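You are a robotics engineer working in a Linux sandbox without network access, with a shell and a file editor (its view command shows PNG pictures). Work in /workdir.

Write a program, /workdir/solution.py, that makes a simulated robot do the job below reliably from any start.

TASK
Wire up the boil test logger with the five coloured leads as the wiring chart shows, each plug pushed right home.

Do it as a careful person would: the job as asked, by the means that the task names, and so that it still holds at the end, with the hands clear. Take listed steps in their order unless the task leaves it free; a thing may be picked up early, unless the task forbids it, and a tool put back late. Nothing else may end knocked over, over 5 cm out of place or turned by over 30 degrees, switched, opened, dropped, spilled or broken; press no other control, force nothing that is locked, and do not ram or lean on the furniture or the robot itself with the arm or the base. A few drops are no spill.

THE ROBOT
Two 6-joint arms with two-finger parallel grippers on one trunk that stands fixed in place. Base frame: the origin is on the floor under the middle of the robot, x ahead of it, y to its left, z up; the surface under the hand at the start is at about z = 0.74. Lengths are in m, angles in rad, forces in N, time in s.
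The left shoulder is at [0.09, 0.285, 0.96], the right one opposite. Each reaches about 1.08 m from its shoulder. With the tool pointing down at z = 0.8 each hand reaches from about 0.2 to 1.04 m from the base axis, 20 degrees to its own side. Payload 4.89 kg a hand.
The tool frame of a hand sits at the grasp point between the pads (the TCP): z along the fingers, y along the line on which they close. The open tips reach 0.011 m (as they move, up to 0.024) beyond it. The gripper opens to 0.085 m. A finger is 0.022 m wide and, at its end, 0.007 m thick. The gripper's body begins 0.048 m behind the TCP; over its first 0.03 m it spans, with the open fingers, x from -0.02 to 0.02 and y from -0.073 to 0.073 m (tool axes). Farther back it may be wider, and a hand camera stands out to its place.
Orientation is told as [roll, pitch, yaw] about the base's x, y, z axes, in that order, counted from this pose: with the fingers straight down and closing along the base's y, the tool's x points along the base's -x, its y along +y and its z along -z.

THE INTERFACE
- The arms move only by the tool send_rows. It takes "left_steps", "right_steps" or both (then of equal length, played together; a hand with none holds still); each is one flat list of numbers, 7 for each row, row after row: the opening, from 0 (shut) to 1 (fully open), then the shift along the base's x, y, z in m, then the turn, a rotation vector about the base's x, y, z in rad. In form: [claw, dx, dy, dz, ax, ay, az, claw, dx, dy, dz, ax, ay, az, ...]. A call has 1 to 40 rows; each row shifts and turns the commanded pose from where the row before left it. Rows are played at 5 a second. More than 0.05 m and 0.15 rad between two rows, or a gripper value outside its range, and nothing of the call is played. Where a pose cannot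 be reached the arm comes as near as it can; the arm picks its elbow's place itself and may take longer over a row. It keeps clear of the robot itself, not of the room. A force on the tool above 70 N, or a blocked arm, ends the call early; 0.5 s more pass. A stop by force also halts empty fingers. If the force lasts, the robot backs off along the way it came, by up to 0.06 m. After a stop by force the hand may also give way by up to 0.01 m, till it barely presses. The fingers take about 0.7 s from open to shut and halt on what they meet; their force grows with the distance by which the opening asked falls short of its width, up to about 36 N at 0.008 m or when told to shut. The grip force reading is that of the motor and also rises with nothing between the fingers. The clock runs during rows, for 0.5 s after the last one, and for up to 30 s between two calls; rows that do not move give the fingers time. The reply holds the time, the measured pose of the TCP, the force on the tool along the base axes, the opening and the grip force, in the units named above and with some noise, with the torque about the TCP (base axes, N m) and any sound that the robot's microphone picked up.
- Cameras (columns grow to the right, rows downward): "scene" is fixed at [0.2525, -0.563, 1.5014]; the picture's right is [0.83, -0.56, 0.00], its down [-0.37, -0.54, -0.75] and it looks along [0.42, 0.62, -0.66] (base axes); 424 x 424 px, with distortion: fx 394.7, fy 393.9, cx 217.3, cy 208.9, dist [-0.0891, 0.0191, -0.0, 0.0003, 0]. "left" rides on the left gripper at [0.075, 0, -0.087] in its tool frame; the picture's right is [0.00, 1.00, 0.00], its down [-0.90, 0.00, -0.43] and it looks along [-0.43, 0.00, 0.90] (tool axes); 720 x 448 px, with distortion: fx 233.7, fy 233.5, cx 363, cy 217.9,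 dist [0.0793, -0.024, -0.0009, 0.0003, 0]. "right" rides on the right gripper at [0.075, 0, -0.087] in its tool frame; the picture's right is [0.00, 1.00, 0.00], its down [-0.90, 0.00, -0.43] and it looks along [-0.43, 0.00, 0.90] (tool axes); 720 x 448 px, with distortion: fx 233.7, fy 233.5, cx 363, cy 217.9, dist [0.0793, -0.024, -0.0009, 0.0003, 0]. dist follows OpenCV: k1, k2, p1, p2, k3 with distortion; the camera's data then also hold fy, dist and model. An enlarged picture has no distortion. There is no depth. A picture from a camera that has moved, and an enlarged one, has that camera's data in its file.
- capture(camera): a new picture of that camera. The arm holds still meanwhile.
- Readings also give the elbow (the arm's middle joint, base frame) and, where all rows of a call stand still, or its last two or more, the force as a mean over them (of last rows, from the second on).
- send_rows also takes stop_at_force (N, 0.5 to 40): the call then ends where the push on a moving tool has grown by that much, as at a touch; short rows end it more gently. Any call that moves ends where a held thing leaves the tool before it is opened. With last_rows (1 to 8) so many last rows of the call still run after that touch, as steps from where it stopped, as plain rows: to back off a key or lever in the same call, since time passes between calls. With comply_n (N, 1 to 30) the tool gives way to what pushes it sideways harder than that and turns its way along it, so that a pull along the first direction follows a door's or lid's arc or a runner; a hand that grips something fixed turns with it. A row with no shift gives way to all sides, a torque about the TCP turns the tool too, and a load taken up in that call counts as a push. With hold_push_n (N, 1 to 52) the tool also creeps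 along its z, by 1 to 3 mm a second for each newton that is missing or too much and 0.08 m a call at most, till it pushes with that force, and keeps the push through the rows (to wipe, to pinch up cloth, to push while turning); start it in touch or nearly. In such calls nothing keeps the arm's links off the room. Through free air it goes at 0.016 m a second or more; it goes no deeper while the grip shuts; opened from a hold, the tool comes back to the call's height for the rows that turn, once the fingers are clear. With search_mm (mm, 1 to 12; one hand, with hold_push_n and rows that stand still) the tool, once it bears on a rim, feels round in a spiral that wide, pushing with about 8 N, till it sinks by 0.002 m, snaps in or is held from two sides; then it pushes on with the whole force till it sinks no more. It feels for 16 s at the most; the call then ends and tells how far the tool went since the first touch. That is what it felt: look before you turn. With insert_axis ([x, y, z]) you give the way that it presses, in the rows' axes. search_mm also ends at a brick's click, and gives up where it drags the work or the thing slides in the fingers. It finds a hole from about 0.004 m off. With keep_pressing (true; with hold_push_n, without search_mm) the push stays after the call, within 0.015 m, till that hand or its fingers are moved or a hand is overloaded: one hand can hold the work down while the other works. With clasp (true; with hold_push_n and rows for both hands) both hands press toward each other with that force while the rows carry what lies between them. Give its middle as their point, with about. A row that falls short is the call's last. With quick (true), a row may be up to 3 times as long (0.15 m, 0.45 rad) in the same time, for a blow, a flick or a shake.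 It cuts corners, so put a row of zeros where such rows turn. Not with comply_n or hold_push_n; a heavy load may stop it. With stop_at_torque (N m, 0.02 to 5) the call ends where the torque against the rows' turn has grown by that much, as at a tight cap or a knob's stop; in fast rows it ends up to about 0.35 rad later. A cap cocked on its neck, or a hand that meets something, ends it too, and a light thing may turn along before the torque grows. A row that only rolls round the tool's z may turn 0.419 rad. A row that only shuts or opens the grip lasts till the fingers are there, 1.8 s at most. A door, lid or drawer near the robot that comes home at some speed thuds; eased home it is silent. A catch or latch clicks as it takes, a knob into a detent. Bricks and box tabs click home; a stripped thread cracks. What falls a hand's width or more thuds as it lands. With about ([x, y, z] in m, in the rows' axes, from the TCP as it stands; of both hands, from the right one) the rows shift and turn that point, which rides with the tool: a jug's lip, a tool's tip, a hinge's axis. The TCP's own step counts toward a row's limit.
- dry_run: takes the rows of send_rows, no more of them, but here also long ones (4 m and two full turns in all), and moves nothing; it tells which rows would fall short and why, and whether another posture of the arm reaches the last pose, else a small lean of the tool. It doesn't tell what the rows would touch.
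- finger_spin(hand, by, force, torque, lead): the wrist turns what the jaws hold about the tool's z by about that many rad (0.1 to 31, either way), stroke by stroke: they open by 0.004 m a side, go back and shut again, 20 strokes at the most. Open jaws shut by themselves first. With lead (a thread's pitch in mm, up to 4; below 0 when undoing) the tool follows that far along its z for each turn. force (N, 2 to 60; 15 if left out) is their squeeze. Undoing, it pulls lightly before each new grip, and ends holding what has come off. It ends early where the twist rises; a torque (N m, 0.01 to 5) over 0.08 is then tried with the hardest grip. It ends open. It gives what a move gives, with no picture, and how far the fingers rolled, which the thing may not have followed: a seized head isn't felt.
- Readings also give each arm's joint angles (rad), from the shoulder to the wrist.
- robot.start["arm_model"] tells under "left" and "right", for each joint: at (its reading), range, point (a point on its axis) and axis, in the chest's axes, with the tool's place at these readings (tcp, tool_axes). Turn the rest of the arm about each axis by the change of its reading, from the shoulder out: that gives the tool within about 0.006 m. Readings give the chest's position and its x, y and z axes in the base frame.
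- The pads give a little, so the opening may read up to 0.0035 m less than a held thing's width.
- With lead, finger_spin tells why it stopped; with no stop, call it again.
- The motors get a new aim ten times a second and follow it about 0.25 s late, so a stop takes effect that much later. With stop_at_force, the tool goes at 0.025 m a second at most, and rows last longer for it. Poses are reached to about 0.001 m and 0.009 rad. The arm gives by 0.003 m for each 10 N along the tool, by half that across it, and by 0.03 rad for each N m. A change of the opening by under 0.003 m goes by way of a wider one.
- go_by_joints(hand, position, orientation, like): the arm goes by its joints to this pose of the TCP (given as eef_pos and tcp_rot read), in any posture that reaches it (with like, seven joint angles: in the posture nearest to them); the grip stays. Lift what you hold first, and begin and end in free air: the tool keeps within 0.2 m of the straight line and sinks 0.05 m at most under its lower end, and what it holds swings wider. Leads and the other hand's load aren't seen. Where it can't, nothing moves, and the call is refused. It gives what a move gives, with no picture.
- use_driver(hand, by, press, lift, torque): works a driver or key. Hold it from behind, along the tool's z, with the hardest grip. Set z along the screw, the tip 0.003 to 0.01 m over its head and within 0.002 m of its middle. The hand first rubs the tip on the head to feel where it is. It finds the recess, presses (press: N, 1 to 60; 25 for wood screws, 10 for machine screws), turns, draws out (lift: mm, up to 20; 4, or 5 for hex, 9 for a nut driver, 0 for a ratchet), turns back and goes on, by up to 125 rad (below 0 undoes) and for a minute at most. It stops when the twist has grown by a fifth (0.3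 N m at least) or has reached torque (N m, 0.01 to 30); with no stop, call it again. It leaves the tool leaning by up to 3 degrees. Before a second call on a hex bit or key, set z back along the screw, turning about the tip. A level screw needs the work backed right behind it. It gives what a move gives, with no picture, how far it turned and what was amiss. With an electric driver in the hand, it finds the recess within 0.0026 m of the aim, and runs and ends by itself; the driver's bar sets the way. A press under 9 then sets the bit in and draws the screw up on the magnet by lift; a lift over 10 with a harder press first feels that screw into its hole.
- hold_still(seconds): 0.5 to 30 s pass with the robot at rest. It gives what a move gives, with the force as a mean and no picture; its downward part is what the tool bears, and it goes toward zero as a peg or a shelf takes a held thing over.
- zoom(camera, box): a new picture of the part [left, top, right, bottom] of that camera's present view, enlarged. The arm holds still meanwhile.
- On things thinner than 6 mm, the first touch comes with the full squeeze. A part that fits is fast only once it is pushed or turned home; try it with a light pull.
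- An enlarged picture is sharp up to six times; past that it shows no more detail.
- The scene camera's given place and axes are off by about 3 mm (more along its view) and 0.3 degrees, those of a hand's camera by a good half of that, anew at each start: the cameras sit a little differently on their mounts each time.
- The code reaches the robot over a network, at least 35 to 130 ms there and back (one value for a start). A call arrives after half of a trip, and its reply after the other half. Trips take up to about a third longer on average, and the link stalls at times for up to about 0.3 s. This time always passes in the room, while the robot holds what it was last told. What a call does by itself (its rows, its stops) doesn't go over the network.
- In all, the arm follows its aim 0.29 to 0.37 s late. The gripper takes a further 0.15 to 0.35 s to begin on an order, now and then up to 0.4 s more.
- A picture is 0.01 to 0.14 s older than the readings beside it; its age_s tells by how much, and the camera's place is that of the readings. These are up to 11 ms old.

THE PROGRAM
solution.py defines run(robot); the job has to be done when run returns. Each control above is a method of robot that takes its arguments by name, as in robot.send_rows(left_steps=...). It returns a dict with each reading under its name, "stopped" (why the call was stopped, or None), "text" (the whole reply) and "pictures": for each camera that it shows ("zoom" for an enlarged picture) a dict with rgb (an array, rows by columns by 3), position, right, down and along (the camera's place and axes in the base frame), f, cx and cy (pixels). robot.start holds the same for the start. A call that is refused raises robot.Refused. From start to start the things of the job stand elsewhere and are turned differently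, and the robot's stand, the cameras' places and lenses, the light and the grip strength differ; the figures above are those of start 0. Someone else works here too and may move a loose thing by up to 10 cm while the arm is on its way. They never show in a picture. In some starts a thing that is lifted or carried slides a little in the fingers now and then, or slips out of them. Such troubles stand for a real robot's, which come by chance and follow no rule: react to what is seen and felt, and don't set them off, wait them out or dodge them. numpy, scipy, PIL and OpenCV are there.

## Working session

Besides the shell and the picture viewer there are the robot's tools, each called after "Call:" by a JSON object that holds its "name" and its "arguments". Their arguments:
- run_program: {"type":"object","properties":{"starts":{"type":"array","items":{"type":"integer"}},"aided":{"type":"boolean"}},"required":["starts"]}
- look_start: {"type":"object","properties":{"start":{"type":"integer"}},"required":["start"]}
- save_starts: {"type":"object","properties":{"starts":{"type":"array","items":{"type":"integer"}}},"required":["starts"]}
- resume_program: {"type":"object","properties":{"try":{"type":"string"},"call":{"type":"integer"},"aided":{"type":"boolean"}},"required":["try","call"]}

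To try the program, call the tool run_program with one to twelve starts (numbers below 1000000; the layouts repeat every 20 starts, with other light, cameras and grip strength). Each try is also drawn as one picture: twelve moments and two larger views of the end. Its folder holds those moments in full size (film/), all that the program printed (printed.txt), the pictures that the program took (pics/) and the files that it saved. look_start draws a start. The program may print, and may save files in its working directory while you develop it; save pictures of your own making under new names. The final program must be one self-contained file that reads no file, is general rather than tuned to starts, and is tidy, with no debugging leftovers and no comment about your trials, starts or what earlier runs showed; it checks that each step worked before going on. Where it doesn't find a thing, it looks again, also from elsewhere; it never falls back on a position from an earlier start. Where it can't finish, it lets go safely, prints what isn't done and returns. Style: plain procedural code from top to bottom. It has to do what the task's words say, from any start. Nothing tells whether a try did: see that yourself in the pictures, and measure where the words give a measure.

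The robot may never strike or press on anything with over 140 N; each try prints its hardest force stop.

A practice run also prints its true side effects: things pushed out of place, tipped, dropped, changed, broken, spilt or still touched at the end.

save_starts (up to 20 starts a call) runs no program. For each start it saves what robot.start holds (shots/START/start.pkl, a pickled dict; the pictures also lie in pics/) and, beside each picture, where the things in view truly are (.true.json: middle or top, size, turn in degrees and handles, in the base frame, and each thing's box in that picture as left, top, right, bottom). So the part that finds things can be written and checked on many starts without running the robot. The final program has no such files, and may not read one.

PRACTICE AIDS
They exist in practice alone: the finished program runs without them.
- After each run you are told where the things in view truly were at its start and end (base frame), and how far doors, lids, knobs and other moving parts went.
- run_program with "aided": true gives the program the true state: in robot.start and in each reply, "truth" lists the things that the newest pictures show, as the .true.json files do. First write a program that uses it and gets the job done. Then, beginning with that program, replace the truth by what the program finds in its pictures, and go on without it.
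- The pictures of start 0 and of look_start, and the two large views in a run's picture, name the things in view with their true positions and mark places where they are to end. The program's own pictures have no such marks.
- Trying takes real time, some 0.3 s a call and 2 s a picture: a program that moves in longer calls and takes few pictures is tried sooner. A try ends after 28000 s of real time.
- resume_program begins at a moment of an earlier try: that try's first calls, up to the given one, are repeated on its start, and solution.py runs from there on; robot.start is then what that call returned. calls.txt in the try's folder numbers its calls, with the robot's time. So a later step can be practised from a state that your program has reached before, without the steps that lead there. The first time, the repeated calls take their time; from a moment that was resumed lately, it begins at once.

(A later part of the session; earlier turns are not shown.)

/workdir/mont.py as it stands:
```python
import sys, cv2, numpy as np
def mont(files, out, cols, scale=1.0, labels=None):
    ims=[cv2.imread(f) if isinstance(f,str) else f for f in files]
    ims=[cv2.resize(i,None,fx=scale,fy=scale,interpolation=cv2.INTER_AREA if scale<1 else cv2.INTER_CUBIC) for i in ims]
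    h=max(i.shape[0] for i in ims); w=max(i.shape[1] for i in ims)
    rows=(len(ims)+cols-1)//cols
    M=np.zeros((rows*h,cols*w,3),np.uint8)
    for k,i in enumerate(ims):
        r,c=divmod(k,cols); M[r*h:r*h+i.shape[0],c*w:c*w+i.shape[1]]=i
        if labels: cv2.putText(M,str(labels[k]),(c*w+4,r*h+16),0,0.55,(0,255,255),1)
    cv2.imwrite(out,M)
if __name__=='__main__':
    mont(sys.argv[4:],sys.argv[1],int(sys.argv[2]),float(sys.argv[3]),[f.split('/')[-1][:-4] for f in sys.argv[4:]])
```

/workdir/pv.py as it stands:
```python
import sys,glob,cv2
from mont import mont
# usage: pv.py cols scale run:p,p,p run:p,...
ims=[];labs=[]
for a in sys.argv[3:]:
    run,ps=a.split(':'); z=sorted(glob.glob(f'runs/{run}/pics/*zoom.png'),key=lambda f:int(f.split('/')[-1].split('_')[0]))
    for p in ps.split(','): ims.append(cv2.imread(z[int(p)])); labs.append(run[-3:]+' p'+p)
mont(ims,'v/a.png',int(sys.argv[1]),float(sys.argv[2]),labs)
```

Call:
{"name": "run_program", "arguments": {"starts": [142,149,153,158,147,146,148,150,152,154,155,156]}}

```text
start 142: the program ran to its end; ended at 841 s after 510 calls; force stops 0; side effects: none; picture: runs/014_start142/film.png
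truly, at the start (base frame, m): green lead middle [0.618, 0.374, 0.743]; green plug middle [0.736, 0.336, 0.746], turned -122.0 degrees; green plug middle [0.704, 0.285, 0.746], turned -122.0 degrees; blue lead middle [0.625, 0.097, 0.743]; blue plug middle [0.706, 0.19, 0.746], turned -55.0 degrees; blue plug middle [0.74, 0.141, 0.746], turned -55.0 degrees; yellow lead middle [0.619, -0.026, 0.744]; yellow plug middle [0.73, 0.024, 0.746], turned -79.0 degrees; yellow plug middle [0.741, -0.035, 0.746], turned -79.0 degrees; grey lead middle [0.562, -0.111, 0.744]; grey plug middle [0.661, -0.037, 0.745], turned -64.0 degrees; grey plug middle [0.68, -0.095, 0.745], turned -64.0 degrees; red lead middle [0.503, -0.193, 0.743]; red plug middle [0.612, -0.204, 0.746], turned -118.0 degrees; red plug middle [0.613, -0.263, 0.746], turned -109.0 degrees
truly, at the end (base frame, m): green lead middle [0.665, 0.166, 0.758]; green plug middle [0.778, 0.245, 0.78], turned -90.0 degrees; green plug middle [0.778, 0.085, 0.78], turned -90.0 degrees; blue lead middle [0.672, 0.244, 0.76]; blue plug middle [0.778, 0.355, 0.78], turned -90.0 degrees; blue plug middle [0.778, 0.14, 0.78], turned -90.0 degrees; yellow lead middle [0.681, 0.161, 0.765]; yellow plug middle [0.778, 0.3, 0.78], turned -90.0 degrees; yellow plug middle [0.778, 0.03, 0.78], turned -90.0 degrees; grey lead middle [0.674, -0.129, 0.759]; grey plug middle [0.776, -0.025, 0.78], turned -90.0 degrees; grey plug middle [0.776, -0.195, 0.78], turned -90.0 degrees; red lead middle [0.707, -0.218, 0.764]; red plug middle [0.776, -0.08, 0.781], turned -90.0 degrees; red plug middle [0.776, -0.315, 0.78], turned -90.0 degrees
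{'SCALE': 1, 'DATA': 3}

start 149: the program ran to its end; ended at 737 s after 443 calls; force stops 0; side effects: none; picture: runs/014_start149/film.png
truly, at the start (base frame, m): green lead middle [0.564, 0.418, 0.743]; green plug middle [0.684, 0.39, 0.746], turned -117.0 degrees; green plug middle [0.657, 0.337, 0.746], turned -117.0 degrees; blue lead middle [0.455, 0.129, 0.744]; blue plug middle [0.566, 0.185, 0.746], turned -76.0 degrees; blue plug middle [0.578, 0.127, 0.746], turned -79.0 degrees; yellow lead middle [0.562, 0.075, 0.743]; yellow plug middle [0.685, 0.09, 0.746], turned -97.0 degrees; yellow plug middle [0.678, 0.03, 0.746], turned -97.0 degrees; grey lead middle [0.535, -0.161, 0.743]; grey plug middle [0.629, -0.083, 0.745], turned -68.0 degrees; grey plug middle [0.654, -0.138, 0.745], turned -66.0 degrees; red lead middle [0.462, -0.193, 0.744]; red plug middle [0.579, -0.149, 0.746], turned -82.0 degrees; red plug middle [0.578, -0.203, 0.747], turned -88.0 degrees; spool of solder middle [0.84, 0.5, 0.754], turned -138.0 degrees
truly, at the end (base frame, m): green lead middle [0.631, 0.171, 0.762]; green plug middle [0.728, 0.245, 0.78], turned -90.0 degrees; green plug middle [0.728, 0.085, 0.78], turned -90.0 degrees; blue lead middle [0.624, 0.237, 0.761]; blue plug middle [0.728, 0.355, 0.78], turned -90.0 degrees; blue plug middle [0.728, 0.14, 0.78], turned -90.0 degrees; yellow lead middle [0.638, 0.151, 0.764]; yellow plug middle [0.728, 0.3, 0.78], turned -90.0 degrees; yellow plug middle [0.728, 0.03, 0.78], turned -90.0 degrees; grey lead middle [0.624, -0.135, 0.76]; grey plug middle [0.726, -0.025, 0.781], turned -90.0 degrees; grey plug middle [0.726, -0.195, 0.78], turned -90.0 degrees; red lead middle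 [0.629, -0.183, 0.761]; red plug middle [0.727, -0.08, 0.78], turned -90.0 degrees; red plug middle [0.727, -0.315, 0.78], turned -91.0 degrees
{'DC': 1}

start 153: the program ran to its end; ended at 823 s after 467 calls; force stops 0; side effects: none; picture: runs/014_start153/film.png
truly, at the start (base frame, m): green lead middle [0.575, 0.303, 0.743]; green plug middle [0.676, 0.374, 0.746], turned -69.0 degrees; green plug middle [0.698, 0.317, 0.746], turned -69.0 degrees; blue lead middle [0.54, 0.165, 0.743]; blue plug middle [0.625, 0.255, 0.746], turned -57.0 degrees; blue plug middle [0.657, 0.205, 0.747], turned -57.0 degrees; yellow lead middle [0.608, 0.136, 0.743]; yellow plug middle [0.73, 0.155, 0.746], turned -95.0 degrees; yellow plug middle [0.725, 0.096, 0.746], turned -96.0 degrees; grey lead middle [0.583, 0.019, 0.742]; grey plug middle [0.703, 0.007, 0.745], turned -110.0 degrees; grey plug middle [0.683, -0.05, 0.745], turned -110.0 degrees; red lead middle [0.589, -0.286, 0.743]; red plug middle [0.673, -0.199, 0.746], turned -58.0 degrees; red plug middle [0.705, -0.25, 0.746], turned -58.0 degrees
truly, at the end (base frame, m): green lead middle [0.698, 0.2, 0.767]; green plug middle [0.778, 0.295, 0.78], turned -90.0 degrees; green plug middle [0.778, 0.135, 0.78], turned -90.0 degrees; blue lead middle [0.674, 0.296, 0.756]; blue plug middle [0.777, 0.19, 0.78], turned -92.0 degrees; yellow lead middle [0.683, 0.215, 0.76]; yellow plug middle [0.778, 0.35, 0.78], turned -89.0 degrees; yellow plug middle [0.778, 0.08, 0.78], turned -90.0 degrees; grey lead middle [0.667, -0.058, 0.759]; grey plug middle [0.777, 0.025, 0.78], turned -90.0 degrees; grey plug middle [0.776, -0.145, 0.779], turned -90.0 degrees; red lead middle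 [0.676, -0.148, 0.761]; red plug middle [0.777, -0.03, 0.78], turned -90.0 degrees; red plug middle [0.777, -0.265, 0.78], turned -90.0 degrees
{'FLAME': 3}

start 158: the program ran to its end; ended at 828 s after 509 calls; force stops 0; side effects: none; picture: runs/014_start158/film.png
truly, at the start (base frame, m): green lead middle [0.724, 0.35, 0.743]; green plug middle [0.84, 0.391, 0.746], turned -85.0 degrees; green plug middle [0.846, 0.331, 0.746], turned -85.0 degrees; blue lead middle [0.708, 0.184, 0.743]; blue plug middle [0.813, 0.25, 0.746], turned -72.0 degrees; blue plug middle [0.831, 0.193, 0.746], turned -72.0 degrees; yellow lead middle [0.659, 0.019, 0.743]; yellow plug middle [0.776, 0.059, 0.746], turned -85.0 degrees; yellow plug middle [0.781, -0.001, 0.746], turned -85.0 degrees; grey lead middle [0.749, -0.117, 0.742]; grey plug middle [0.869, -0.132, 0.745], turned -112.0 degrees; grey plug middle [0.847, -0.188, 0.745], turned -112.0 degrees; red lead middle [0.739, -0.346, 0.743]; red plug middle [0.824, -0.259, 0.746], turned -59.0 degrees; red plug middle [0.855, -0.31, 0.746], turned -59.0 degrees
truly, at the end (base frame, m): green lead middle [0.765, 0.162, 0.76]; green plug middle [0.878, 0.245, 0.78], turned -90.0 degrees; green plug middle [0.878, 0.085, 0.78], turned -90.0 degrees; blue lead middle [0.776, 0.239, 0.757]; blue plug middle [0.878, 0.355, 0.78], turned -90.0 degrees; blue plug middle [0.878, 0.14, 0.78], turned -90.0 degrees; yellow lead middle [0.782, 0.165, 0.764]; yellow plug middle [0.878, 0.3, 0.78], turned -90.0 degrees; yellow plug middle [0.878, 0.03, 0.78], turned -90.0 degrees; grey lead middle [0.767, -0.115, 0.761]; grey plug middle [0.876, -0.025, 0.78], turned -90.0 degrees; grey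 plug middle [0.876, -0.195, 0.78], turned -90.0 degrees; red lead middle [0.793, -0.162, 0.769]; red plug middle [0.876, -0.079, 0.78], turned -93.0 degrees; red plug middle [0.877, -0.314, 0.78], turned -92.0 degrees
{'AIR': 3, 'SCALE': 1}

start 147: the program ran to its end; ended at 661 s after 388 calls; force stops 0; side effects: none; picture: runs/014_start147/film.png
truly, at the start (base frame, m): green lead middle [0.709, 0.399, 0.743]; green plug middle [0.831, 0.378, 0.746], turned -114.0 degrees; green plug middle [0.807, 0.323, 0.746], turned -114.0 degrees; blue lead middle [0.682, 0.225, 0.743]; blue plug middle [0.805, 0.234, 0.746], turned -100.0 degrees; blue plug middle [0.795, 0.175, 0.746], turned -100.0 degrees; yellow lead middle [0.714, 0.109, 0.743]; yellow plug middle [0.837, 0.125, 0.746], turned -96.0 degrees; yellow plug middle [0.83, 0.065, 0.746], turned -96.0 degrees; grey lead middle [0.67, 0.014, 0.742]; grey plug middle [0.792, 0.016, 0.745], turned -103.0 degrees; grey plug middle [0.778, -0.042, 0.745], turned -103.0 degrees; red lead middle [0.705, -0.172, 0.743]; red plug middle [0.812, -0.117, 0.746], turned -77.0 degrees; red plug middle [0.826, -0.175, 0.746], turned -77.0 degrees
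truly, at the end (base frame, m): green lead middle [0.774, 0.238, 0.761]; green plug middle [0.878, 0.295, 0.78], turned -90.0 degrees; green plug middle [0.877, 0.136, 0.78], turned -93.0 degrees; blue lead middle [0.773, 0.292, 0.761]; blue plug middle [0.878, 0.405, 0.78], turned -90.0 degrees; blue plug middle [0.878, 0.19, 0.78], turned -90.0 degrees; yellow lead middle [0.782, 0.215, 0.765]; yellow plug middle [0.878, 0.35, 0.78], turned -90.0 degrees; yellow plug middle [0.878, 0.08, 0.78], turned -90.0 degrees; grey lead middle [0.767, -0.059, 0.761]; grey plug middle [0.876, 0.025, 0.78], turned -90.0 degrees; grey plug middle [0.876, -0.145, 0.78], turned -90.0 degrees; red lead middle [0.776, -0.148, 0.76]; red plug middle [0.877, -0.03, 0.78], turned -90.0 degrees; red plug middle [0.877, -0.265, 0.78], turned -90.0 degrees
{}

start 146: the program ran to its end; ended at 1107 s after 640 calls; force stops 0; side effects: none; picture: runs/014_start146/film.png
truly, at the start (base frame, m): green lead middle [0.608, 0.369, 0.743]; green plug middle [0.731, 0.353, 0.746], turned -112.0 degrees; green plug middle [0.708, 0.297, 0.746], turned -112.0 degrees; blue lead middle [0.642, 0.15, 0.743]; blue plug middle [0.746, 0.217, 0.746], turned -71.0 degrees; blue plug middle [0.765, 0.16, 0.746], turned -71.0 degrees; yellow lead middle [0.677, -0.023, 0.743]; yellow plug middle [0.797, 0.006, 0.746], turned -91.0 degrees; yellow plug middle [0.797, -0.054, 0.746], turned -90.0 degrees; grey lead middle [0.56, -0.012, 0.743]; grey plug middle [0.674, -0.032, 0.745], turned -114.0 degrees; grey plug middle [0.662, -0.086, 0.745], turned -113.0 degrees; red lead middle [0.655, -0.256, 0.743]; red plug middle [0.767, -0.208, 0.746], turned -81.0 degrees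; red plug middle [0.776, -0.267, 0.746], turned -81.0 degrees
truly, at the end (base frame, m): green lead middle [0.727, 0.203, 0.761]; green plug middle [0.827, 0.246, 0.78], turned -93.0 degrees; green plug middle [0.827, 0.086, 0.78], turned -93.0 degrees; blue lead middle [0.723, 0.243, 0.758]; blue plug middle [0.828, 0.355, 0.78], turned -90.0 degrees; blue plug middle [0.828, 0.14, 0.78], turned -90.0 degrees; yellow lead middle [0.733, 0.179, 0.762]; yellow plug middle [0.827, 0.299, 0.78], turned -86.0 degrees; yellow plug middle [0.827, 0.031, 0.78], turned -94.0 degrees; grey lead middle [0.717, -0.113, 0.76]; grey plug middle [0.826, -0.025, 0.78], turned -90.0 degrees; grey plug middle [0.826, -0.195, 0.78], turned -90.0 degrees; red lead middle [0.726, -0.198, 0.76]; red plug middle [0.827, -0.08, 0.78], turned -90.0 degrees; red plug middle [0.827, -0.315, 0.78], turned -90.0 degrees
{'WATER': 6, 'SCALE': 3}

start 148: the program ran to its end; ended at 687 s after 402 calls; force stops 0; side effects: none; picture: runs/014_start148/film.png
truly, at the start (base frame, m): green lead middle [0.525, 0.421, 0.743]; green plug middle [0.64, 0.374, 0.746], turned -126.0 degrees; green plug middle [0.604, 0.326, 0.746], turned -126.0 degrees; blue lead middle [0.57, 0.275, 0.743]; blue plug middle [0.691, 0.299, 0.746], turned -93.0 degrees; blue plug middle [0.688, 0.24, 0.746], turned -93.0 degrees; yellow lead middle [0.563, 0.132, 0.743]; yellow plug middle [0.686, 0.126, 0.746], turned -107.0 degrees; yellow plug middle [0.669, 0.069, 0.746], turned -107.0 degrees; grey lead middle [0.629, -0.069, 0.742]; grey plug middle [0.75, -0.077, 0.745], turned -108.0 degrees; grey plug middle [0.731, -0.134, 0.745], turned -108.0 degrees; red lead middle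 [0.472, -0.135, 0.743]; red plug middle [0.592, -0.117, 0.746], turned -96.0 degrees; red plug middle [0.586, -0.176, 0.746], turned -96.0 degrees
truly, at the end (base frame, m): green lead middle [0.665, 0.216, 0.759]; green plug middle [0.778, 0.295, 0.78], turned -90.0 degrees; green plug middle [0.778, 0.135, 0.78], turned -90.0 degrees; blue lead middle [0.672, 0.296, 0.76]; blue plug middle [0.778, 0.19, 0.78], turned -90.0 degrees; yellow lead middle [0.682, 0.214, 0.765]; yellow plug middle [0.778, 0.35, 0.78], turned -90.0 degrees; yellow plug middle [0.778, 0.08, 0.78], turned -90.0 degrees; grey lead middle [0.667, -0.058, 0.76]; grey plug middle [0.776, 0.025, 0.78], turned -90.0 degrees; grey plug middle [0.776, -0.145, 0.78], turned -90.0 degrees; red lead middle [0.676, -0.149, 0.761]; red plug middle [0.777, -0.03, 0.78], turned -90.0 degrees; red plug middle [0.777, -0.265, 0.78], turned -90.0 degrees
{}

start 150: the program ran to its end; ended at 687 s after 381 calls; force stops 0; side effects: none; picture: runs/014_start150/film.png
truly, at the start (base frame, m): green lead middle [0.631, 0.253, 0.743]; green plug middle [0.716, 0.342, 0.746], turned -56.0 degrees; green plug middle [0.748, 0.291, 0.746], turned -56.0 degrees; blue lead middle [0.586, 0.147, 0.744]; blue plug middle [0.702, 0.189, 0.746], turned -78.0 degrees; blue plug middle [0.707, 0.139, 0.746], turned -89.0 degrees; yellow lead middle [0.607, 0.067, 0.743]; yellow plug middle [0.73, 0.054, 0.746], turned -110.0 degrees; yellow plug middle [0.71, -0.002, 0.746], turned -110.0 degrees; grey lead middle [0.58, -0.058, 0.742]; grey plug middle [0.701, -0.057, 0.745], turned -104.0 degrees; grey plug middle [0.687, -0.115, 0.745], turned -104.0 degrees; red lead middle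 [0.62, -0.223, 0.743]; red plug middle [0.734, -0.181, 0.746], turned -84.0 degrees; red plug middle [0.74, -0.241, 0.746], turned -84.0 degrees
truly, at the end (base frame, m): green lead middle [0.715, 0.166, 0.759]; green plug middle [0.828, 0.245, 0.78], turned -90.0 degrees; green plug middle [0.828, 0.085, 0.78], turned -90.0 degrees; blue lead middle [0.722, 0.246, 0.76]; blue plug middle [0.828, 0.355, 0.78], turned -90.0 degrees; blue plug middle [0.828, 0.14, 0.78], turned -90.0 degrees; yellow lead middle [0.732, 0.166, 0.765]; yellow plug middle [0.828, 0.3, 0.78], turned -90.0 degrees; yellow plug middle [0.828, 0.03, 0.78], turned -90.0 degrees; grey lead middle [0.717, -0.109, 0.761]; grey plug middle [0.827, -0.025, 0.78], turned -90.0 degrees; grey plug middle [0.826, -0.195, 0.78], turned -90.0 degrees; red lead middle [0.726, -0.198, 0.76]; red plug middle [0.827, -0.08, 0.78], turned -90.0 degrees; red plug middle [0.827, -0.315, 0.78], turned -90.0 degrees
{}

start 152: the program ran to its end; ended at 677 s after 384 calls; force stops 0; side effects: none; picture: runs/014_start152/film.png
truly, at the start (base frame, m): green lead middle [0.609, 0.321, 0.743]; green plug middle [0.72, 0.374, 0.746], turned -79.0 degrees; green plug middle [0.732, 0.316, 0.746], turned -79.0 degrees; blue lead middle [0.579, 0.164, 0.743]; blue plug middle [0.677, 0.239, 0.746], turned -67.0 degrees; blue plug middle [0.701, 0.184, 0.746], turned -67.0 degrees; yellow lead middle [0.54, 0.018, 0.743]; yellow plug middle [0.653, 0.068, 0.746], turned -80.0 degrees; yellow plug middle [0.663, 0.009, 0.746], turned -80.0 degrees; grey lead middle [0.611, -0.103, 0.742]; grey plug middle [0.707, -0.065, 0.745], turned -59.0 degrees; grey plug middle [0.737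, -0.116, 0.745], turned -59.0 degrees; red lead middle [0.475, -0.137, 0.743]; red plug middle [0.597, -0.134, 0.746], turned -103.0 degrees; red plug middle [0.583, -0.192, 0.746], turned -103.0 degrees
truly, at the end (base frame, m): green lead middle [0.667, 0.205, 0.76]; green plug middle [0.778, 0.295, 0.78], turned -90.0 degrees; green plug middle [0.778, 0.135, 0.78], turned -90.0 degrees; blue lead middle [0.673, 0.289, 0.761]; blue plug middle [0.778, 0.405, 0.78], turned -90.0 degrees; blue plug middle [0.778, 0.19, 0.78], turned -90.0 degrees; yellow lead middle [0.683, 0.22, 0.763]; yellow plug middle [0.778, 0.35, 0.78], turned -90.0 degrees; yellow plug middle [0.778, 0.08, 0.78], turned -90.0 degrees; grey lead middle [0.672, -0.038, 0.76]; grey plug middle [0.777, 0.025, 0.78], turned -90.0 degrees; grey plug middle [0.777, -0.145, 0.78], turned -90.0 degrees; red lead middle [0.676, -0.149, 0.76]; red plug middle [0.777, -0.03, 0.78], turned -90.0 degrees; red plug middle [0.777, -0.265, 0.78], turned -90.0 degrees
{}

start 154: the program ran to its end; ended at 693 s after 401 calls; force stops 0; side effects: none; picture: runs/014_start154/film.png
truly, at the start (base frame, m): green lead middle [0.598, 0.319, 0.743]; green plug middle [0.71, 0.369, 0.746], turned -80.0 degrees; green plug middle [0.721, 0.31, 0.746], turned -80.0 degrees; blue lead middle [0.557, 0.088, 0.743]; blue plug middle [0.633, 0.185, 0.746], turned -52.0 degrees; blue plug middle [0.67, 0.138, 0.746], turned -52.0 degrees; yellow lead middle [0.566, -0.022, 0.743]; yellow plug middle [0.68, 0.027, 0.746], turned -81.0 degrees; yellow plug middle [0.69, -0.032, 0.746], turned -81.0 degrees; grey lead middle [0.615, -0.18, 0.742]; grey plug middle [0.704, -0.098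, 0.745], turned -61.0 degrees; grey plug middle [0.732, -0.151, 0.745], turned -64.0 degrees; red lead middle [0.615, -0.242, 0.744]; red plug middle [0.736, -0.261, 0.746], turned -108.0 degrees; red plug middle [0.71, -0.314, 0.746], turned -111.0 degrees; spool of solder middle [0.89, 0.5, 0.754], turned -138.0 degrees
truly, at the end (base frame, m): green lead middle [0.672, 0.191, 0.761]; green plug middle [0.778, 0.245, 0.78], turned -90.0 degrees; green plug middle [0.778, 0.085, 0.78], turned -90.0 degrees; blue lead middle [0.676, 0.23, 0.761]; blue plug middle [0.778, 0.355, 0.78], turned -90.0 degrees; blue plug middle [0.778, 0.14, 0.78], turned -90.0 degrees; yellow lead middle [0.686, 0.184, 0.766]; yellow plug middle [0.777, 0.299, 0.78], turned -87.0 degrees; yellow plug middle [0.778, 0.031, 0.78], turned -92.0 degrees; grey lead middle [0.667, -0.11, 0.759]; grey plug middle [0.777, -0.025, 0.78], turned -90.0 degrees; grey plug middle [0.777, -0.195, 0.78], turned -90.0 degrees; red lead middle [0.676, -0.198, 0.761]; red plug middle [0.777, -0.08, 0.78], turned -90.0 degrees; red plug middle [0.777, -0.315, 0.78], turned -90.0 degrees
{}

start 155: the program ran to its end; ended at 790 s after 484 calls; force stops 0; side effects: none; picture: runs/014_start155/film.png
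truly, at the start (base frame, m): green lead middle [0.591, 0.308, 0.743]; green plug middle [0.666, 0.406, 0.746], turned -51.0 degrees; green plug middle [0.703, 0.359, 0.746], turned -51.0 degrees; blue lead middle [0.534, 0.173, 0.743]; blue plug middle [0.649, 0.23, 0.746], turned -75.0 degrees; blue plug middle [0.651, 0.174, 0.746], turned -76.0 degrees; yellow lead middle [0.6, 0.109, 0.744]; yellow plug middle [0.723, 0.121, 0.746], turned -98.0 degrees; yellow plug middle [0.714, 0.062, 0.746], turned -100.0 degrees; grey lead middle [0.554, -0.052, 0.742]; grey plug middle [0.657, 0.013, 0.745], turned -72.0 degrees; grey plug middle [0.675, -0.044, 0.745], turned -72.0 degrees; red lead middle [0.507, -0.166, 0.743]; red plug middle [0.612, -0.105, 0.746], turned -74.0 degrees; red plug middle [0.628, -0.163, 0.746], turned -74.0 degrees
truly, at the end (base frame, m): green lead middle [0.697, 0.252, 0.781]; green plug middle [0.778, 0.295, 0.78], turned -90.0 degrees; green plug middle [0.778, 0.135, 0.78], turned -91.0 degrees; blue lead middle [0.707, 0.31, 0.769]; blue plug middle [0.778, 0.405, 0.78], turned -90.0 degrees; blue plug middle [0.778, 0.19, 0.78], turned -91.0 degrees; yellow lead middle [0.686, 0.216, 0.785]; yellow plug middle [0.778, 0.35, 0.78], turned -90.0 degrees; yellow plug middle [0.778, 0.08, 0.78], turned -91.0 degrees; grey lead middle [0.667, -0.059, 0.759]; grey plug middle [0.776, 0.025, 0.78], turned -90.0 degrees; grey plug middle [0.776, -0.145, 0.78], turned -90.0 degrees; red lead middle [0.676, -0.148, 0.76]; red plug middle [0.777, -0.03, 0.78], turned -90.0 degrees; red plug middle [0.777, -0.265, 0.78], turned -90.0 degrees
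{'FLAME': 3}

start 156: the program ran to its end; ended at 710 s after 419 calls; force stops 0; side effects: none; picture: runs/014_start156/film.png
truly, at the start (base frame, m): green lead middle [0.585, 0.238, 0.743]; green plug middle [0.667, 0.331, 0.746], turned -55.0 degrees; green plug middle [0.701, 0.282, 0.746], turned -55.0 degrees; blue lead middle [0.525, 0.126, 0.743]; blue plug middle [0.631, 0.19, 0.746], turned -73.0 degrees; blue plug middle [0.649, 0.132, 0.746], turned -73.0 degrees; yellow lead middle [0.608, 0.053, 0.743]; yellow plug middle [0.731, 0.056, 0.746], turned -102.0 degrees; yellow plug middle [0.718, -0.002, 0.746], turned -102.0 degrees; grey lead middle [0.583, -0.106, 0.742]; grey plug middle [0.697, -0.065, 0.745], turned -84.0 degrees; grey plug middle [0.703, -0.124, 0.745], turned -84.0 degrees; red lead middle [0.562, -0.294, 0.743]; red plug middle [0.669, -0.237, 0.746], turned -77.0 degrees; red plug middle [0.683, -0.296, 0.746], turned -77.0 degrees
truly, at the end (base frame, m): green lead middle [0.669, 0.178, 0.759]; green plug middle [0.778, 0.245, 0.78], turned -90.0 degrees; green plug middle [0.778, 0.085, 0.78], turned -90.0 degrees; blue lead middle [0.677, 0.229, 0.759]; blue plug middle [0.778, 0.355, 0.78], turned -90.0 degrees; blue plug middle [0.778, 0.14, 0.78], turned -90.0 degrees; yellow lead middle [0.682, 0.165, 0.764]; yellow plug middle [0.778, 0.3, 0.78], turned -90.0 degrees; yellow plug middle [0.778, 0.03, 0.78], turned -90.0 degrees; grey lead middle [0.667, -0.114, 0.759]; grey plug middle [0.777, -0.025, 0.78], turned -90.0 degrees; grey plug middle [0.776, -0.195, 0.78], turned -90.0 degrees; red lead middle [0.676, -0.197, 0.761]; red plug middle [0.777, -0.08, 0.78], turned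 -90.0 degrees; red plug middle [0.777, -0.315, 0.78], turned -90.0 degrees
{'FLAME': 1}
```

```bash
cd /workdir
for s in 146 154 155 153 158 142; do echo "== $s: $(grep MOVE runs/014_start$s/log.txt | awk '{printf "%s(%s) ", $4, $2}')"; grep -E "AMISS|LAY|search|PROPPED|cable span|not there" runs/014_start$s/log.txt | cut -c1-110; done; python3 - <<'EOF'
import cv2,glob
from mont import mont
ims=[];L=[]
for s in (146,154,155,153,158,142):
    im=cv2.imread(f'runs/014_start{s}/film.png'); print(im.shape, sorted(glob.glob(f'runs/014_start{s}/film/*'))[-3:]); break
EOF
```

```text
== 146: OUT(p4) T1(p13) T2(p20) FLAME(p27) T3(p34) SCALE(p43) DC(p48) DATA(p55) SCALE(p62) SCALE(p69) WATER(p75) AIR(p81) WATER(p89) WATER(p95) WATER(p99) SCALE(p107) WATER(p115) WATER(p121) WATER(p125) 
  475 p58 cable span 0.015 0.25
  524 p66 cable span -0.004 0.05
  527 p66 LAY DOWN stopped in row 6 (right hand): the force on the tool changed by as much as was asked; the c
  635 p78 LAY DOWN stopped in row 17 (left hand): the force on the tool changed by as much as was asked; the c
  743 p92 LAY DOWN stopped in row 18 (left hand): the force on the tool changed by as much as was asked; the c
  837 p102 LAY DOWN stopped in row 16 (left hand): the force on the tool changed by as much as was asked; the 
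  954 p118 LAY DOWN stopped in row 6 (left hand): the force on the tool changed by as much as was asked; the c
== 154: OUT(p4) DATA(p11) T1(p20) T2(p27) FLAME(p34) T3(p42) SCALE(p52) DC(p60) AIR(p67) WATER(p74) 
== 155: OUT(p4) T1(p13) T3(p20) SCALE(p29) DATA(p36) DC(p43) WATER(p52) FLAME(p59) T2(p63) AIR(p71) FLAME(p79) FLAME(p84) FLAME(p88) 
== 153: OUT(p4) SCALE(p11) DATA(p18) DC(p25) T3(p32) WATER(p39) AIR(p47) T1(p55) T2(p63) FLAME(p72) FLAME(p76) FLAME(p80) FLAME(p84) 
== 158: T1(p4) OUT(p13) DATA(p21) DC(p28) SCALE(p35) T2(p41) T3(p48) SCALE(p57) WATER(p65) AIR(p72) FLAME(p76) AIR(p83) AIR(p87) AIR(p91) 
== 142: OUT(p4) T1(p13) T2(p20) AIR(p27) WATER(p34) FLAME(p41) T3(p48) SCALE(p56) SCALE(p65) DC(p72) DATA(p80) DATA(p87) DATA(p91) DATA(p95) 
  104 p7 search 10.5 [-0.1 -0.8  1.4] stopped in row 5 (right hand): it sank and bears again, or is held from 
  478 p58 gripped [0.1, 0.5, -0.0] 0.62 free [-0.8, -0.3, 2.1] -0.154 0.71 PROPPED
  508 p62 LAY DOWN None 0.0171
(1000, 1280, 3) ['runs/014_start146/film/09_826s.png', 'runs/014_start146/film/10_970s.png', 'runs/014_start146/film/11_1107s.png']
```

```bash
cd /workdir && python3 - <<'EOF'
import cv2
from mont import mont
ims=[cv2.imread(f'runs/014_start{s}/film.png')[600:,640:] for s in (146,154,155,153,158,142)]
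mont(ims,'v/b.png',3,0.9,[146,154,155,153,158,142])
EOF
python3 pv.py 4 0.55 014_start146:1,26,33,41,74,75,78,88,89,114,121,124 014_start155:0,51,58,70,78,83,87,88
```

```text
(no output)
```

View /workdir/v/a.png

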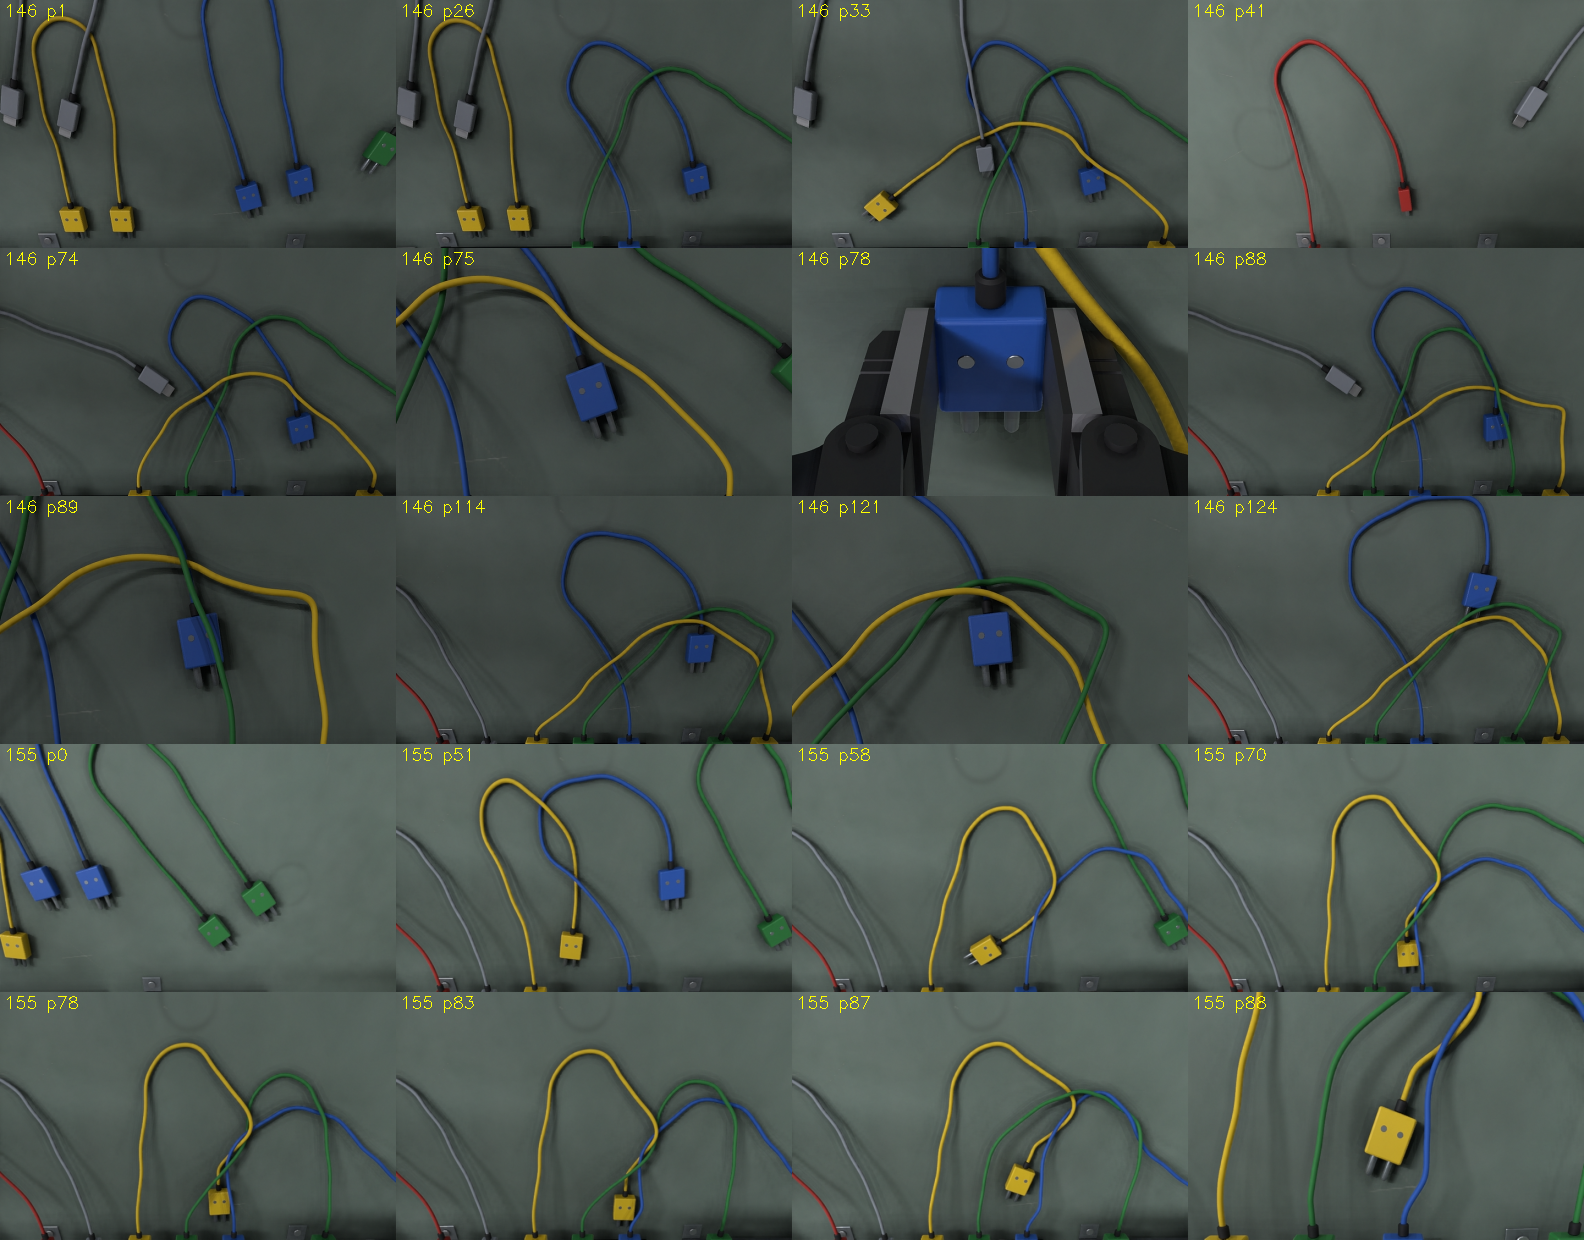

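```bash
cd /workdir && F='costs|down|holes|enter|trimmed|push|carry True|in hand|gap|survey|dragged'; for a in "153 72 86" "158 72 93" "142 56 97" "155 59 62" "155 79 90" "146 43 47" "146 62 68"; do set -- $a; echo "-- $1"; awk -v a=$2 -v b=$3 '{p=substr($2,2)+0; if(p>=a&&p<=b)print}' runs/014_start$1/log.txt | grep -vE "$F" | sed 's/stopped in row \([0-9]*\).*/FSTOP\1/' | cut -c1-110; done
```

```text
-- 153
  595 p72 MOVE FLAME [-28.1, 97.0, -33.5] -29 0.53
  595 p72 drag 48 0.0 [-0.3, 9.5, 0.0] [-48.7, 27.1, 0.0] 0.29
  609 p73 cable offset 80 -6.5
  618 p73 pinched 0.0039
  621 p73 drag stopped FSTOP4
  634 p76 MOVE FLAME [-30.9, 104.3, -33.5] -32 0.5
  634 p76 drag 36 0.0 [-0.6, 9.5, 0.0] [-49.5, 26.3, 0.0] 0.26
  650 p77 cable offset 75 -9.0
  660 p77 pinched 0.0022
  666 p77 drag stopped FSTOP1
  679 p80 MOVE FLAME [-75.3, 152.5, -33.4] 1 0.84
  679 p80 grasp 0.15 0.002 crowded [-9.0, 0.0, 0.0]
  679 p80 drag 0 0.0 [3.0, 0.2, 0.0] [-55.0, -1.8, 0.0] -0.06
  694 p81 cable offset 76 -0.5
  702 p81 pinched 0.0069
  722 p84 MOVE FLAME [-127.9, 176.2, -33.4] 37 0.87
  722 p84 grasp 0.15 0.002 crowded [0.0, 0.0, 0.0]
  727 p85 hover 0 [-0.7, 0.6, 0.0] 0.002 1.0
  736 p86 hover 1 [-0.1, 0.1, -0.0] 0.001 1.0
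  744 p86 width 0.025 [0.3 0.3 0.7]
-- 158
  574 p72 MOVE AIR [-62.7, 341.0, -33.4] 47 0.89
  574 p72 drag 0 0.0 [-0.0, 0.0, 0.0] [-50.4, -21.9, 0.0] -0.82
  588 p73 cable offset 80 -2.5
  590 p73 blocked above [-0.6, -0.7, -9.6]
  603 p76 MOVE FLAME [-116.9, 28.6, -33.5] 4 0.64
  603 p76 grasp 0.25 0.002  None
  608 p77 hover 0 [-0.2, 0.6, 0.1] 0.006 1.0
  617 p77 width 0.0251 [-0.3 -0.6  1.1]
  617 p78 gripped [-0.0, 1.3, -0.0] 0.98 free [0.2, 0.0, -0.1] 0.011 0.98 
  655 p83 MOVE AIR [-62.8, 339.6, -33.4] 53 0.89
  655 p83 drag 0 0.0 [-0.0, 0.0, 0.0] [-49.2, -24.5, 0.0] -0.92
  669 p84 cable offset 81 -1.5
  677 p84 pinched 0.0066
  694 p87 MOVE AIR [-95.4, 302.3, -33.4] 35 0.75
  694 p87 grasp 0.15 0.002 crowded [0.0, 0.0, 0.0]
  694 p87 drag 0 0.0 [0.0, 0.0, 0.0] [-52.4, -16.6, 0.0] -0.61
  709 p88 cable offset 80 1.0
  717 p88 pinched 0.0068
  734 p91 MOVE AIR [-139.1, 280.2, -33.4] 52 0.98
  734 p91 grasp 0.15 0.002 crowded [0.0, 0.0, 0.0]
  740 p92 hover 0 [-0.7, 0.6, 0.0] 0.001 1.0
  749 p93 hover 1 [-0.1, 0.1, -0.0] -0.003 1.0
  755 p93 width 0.0253 [-0.9  0.3 -0.1]
-- 142
  464 p56 MOVE SCALE [-131.7, -25.7, -34.9] 48 1.0
  464 p56 grasp 0.25 0.002  None
  470 p57 hover 0 [-0.9, 1.3, 0.0] 0.001 1.0
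  478 p57 width 0.0168 [0.2 0.  0.8]
  478 p58 gripped [0.1, 0.5, -0.0] 0.62 free [-0.8, -0.3, 2.1] -0.154 0.71 PROPPED
  508 p62 LAY DOWN None 0.0171
  525 p62 off [1.6, 0.9, -0.2] [-0.019  0.064  0.001] [ 0.662 -0.23   0.96 ]
  533 p65 MOVE SCALE [-135.3, -26.6, -34.9] 31 1.0
  533 p65 grasp 0.25 0.002  None
  538 p66 hover 0 [-0.6, 1.0, 0.1] 0.005 1.0
  548 p66 width 0.0168 [0.1 0.8 0.3]
  548 p67 gripped [0.1, 0.8, -0.0] 0.75 free [-0.3, 0.0, 0.3] 0.01 0.75 
  585 p72 MOVE DC [-148.7, -179.6, -33.5] 20 0.59
  585 p72 grasp 0.15 0.002 crowded [3.0, -3.0, 0.0]
  590 p73 hover 0 [-0.7, -0.4, 0.1] 0.005 1.0
  598 p74 hover 1 [0.0, -0.1, 0.0] 0.001 1.0
  603 p74 width 0.013 [ 0.1  0.6 -1.2]
  603 p75 gripped [-0.2, -0.0, 0.0] 1.0 free [-1.1, 0.0, 1.4] 0.041 0.99 
  640 p80 MOVE DATA [-77.7, -113.4, -35.0] 48 0.74
  640 p80 grasp 0.15 0.002 crowded [3.0, 9.0, 0.0]
  645 p81 hover 0 [-0.7, 0.9, 0.0] -0.005 0.92
  655 p82 hover 1 [1.4, -2.7, 0.0] 0.152 0.96
  657 p83 hover 2 [4.9, -2.1, 0.0] 0.103 0.97
  660 p84 hover 3 [8.4, -3.1, 0.1] 0.043 1.0
  670 p87 MOVE DATA [-64.1, -106.8, -34.9] 60 1.0
  670 p87 drag 0 0.0 [-0.0, 0.0, 0.0] [-48.1, -26.6, 0.0] -1.01
  684 p88 cable offset 71 2.0
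  692 p88 pinched 0.0069
  709 p91 MOVE DATA [-90.2, -139.6, -34.9] 38 1.0
  709 p91 grasp 0.25 0.002  None
  709 p91 drag 0 0.0 [0.0, 0.0, 0.0] [-52.1, -17.6, 0.0] -0.65
  723 p92 cable offset 67 1.0
  732 p92 pinched 0.0069
  749 p95 MOVE DATA [-104.6, -143.8, -34.9] 22 0.85
  749 p95 grasp 0.25 0.002  None
  754 p96 hover 0 [-0.7, 0.0, 0.0] -0.012 1.0
  763 p96 width 0.0166 [-0.3  0.1  0.7]
  763 p97 gripped [0.2, -0.4, -0.0] 0.92 free [0.1, 0.0, -0.1] 0.005 0.91 
-- 155
  471 p59 MOVE FLAME [-63.9, 62.8, -33.4] -58 0.58
  471 p59 drag 0 0.0 [0.0, -0.0, 0.0] [-48.2, 26.5, 0.0] 1.0
  486 p60 cable offset 79 -0.5
  494 p60 pinched 0.007
-- 155
  630 p79 MOVE FLAME [-58.9, 93.8, -33.5] 3 0.7
  630 p79 grasp 0.15 0.002 crowded [0.0, 0.0, 0.0]
  635 p80 hover 0 [-0.2, 0.6, 0.0] 0.005 0.79
  644 p81 hover 1 [8.7, 5.4, 0.0] -0.138 0.89
  654 p84 MOVE FLAME [-50.1, 105.4, -33.5] -2 0.58
  654 p84 grasp 0.15 0.005 crowded [0.0, -3.0, 0.0]
  654 p84 drag 0 0.0 [6.0, -0.4, 0.0] [-55.0, 1.7, 0.0] 0.06
  668 p85 cable offset 74 1.5
  676 p85 pinched 0.0066
  693 p88 MOVE FLAME [-87.1, 103.0, -33.5] -21 0.59
  693 p88 grasp 0.15 0.002 crowded [0.0, 0.0, 0.0]
  698 p89 hover 0 [-0.1, 0.3, 0.1] 0.003 1.0
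  707 p90 hover 1 [1.3, 6.4, -0.0] -0.011 0.91
-- 146
  363 p43 MOVE SCALE [-100.8, 63.3, -35.0] 15 0.64
  363 p43 grasp 0.15 0.002 crowded [9.0, -18.0, 0.0]
  367 p44 hover 0 [-0.0, 1.1, 0.0] -0.015 0.63
  378 p45 hover 1 [1.6, -6.4, 0.0] -0.196 0.23
-- 146
  499 p62 MOVE SCALE [-108.0, 88.0, -35.0] 64 0.62
  499 p62 grasp 0.15 0.002 crowded [-21.0, -18.0, 0.0]
  505 p63 hover 0 [2.1, 1.6, 0.0] 0.002 0.58
  516 p64 hover 1 [1.3, 2.0, 0.0] 0.162 0.76
  518 p65 hover 2 [0.7, 0.3, 0.1] -0.001 0.76
  524 p65 width 0.0174 [-0.3 -0.2  4.9]
  524 p66 gripped [-1.8, 0.6, -0.0] 0.62 free [0.6, 0.1, -0.7] 0.029 0.62 
  524 p66 cable span -0.004 0.05
  527 p66 LAY DOWN FSTOP6
  540 p68 off [-10.8, -9.2, 3.5] [ 0.007 -0.016 -0.   ] [0.8   0.095 0.896]
  541 p68 off [-10.3, -9.1, 3.1] [ 0.007 -0.015 -0.   ] [0.8   0.095 0.896]
```

```bash
cd /workdir && python3 pv.py 4 0.55 014_start153:72,73,76,77,80,81,84,85 014_start158:72,83,87,91 014_start142:56,58,80,81,87,88,91,92
```

```text
(no output)
```

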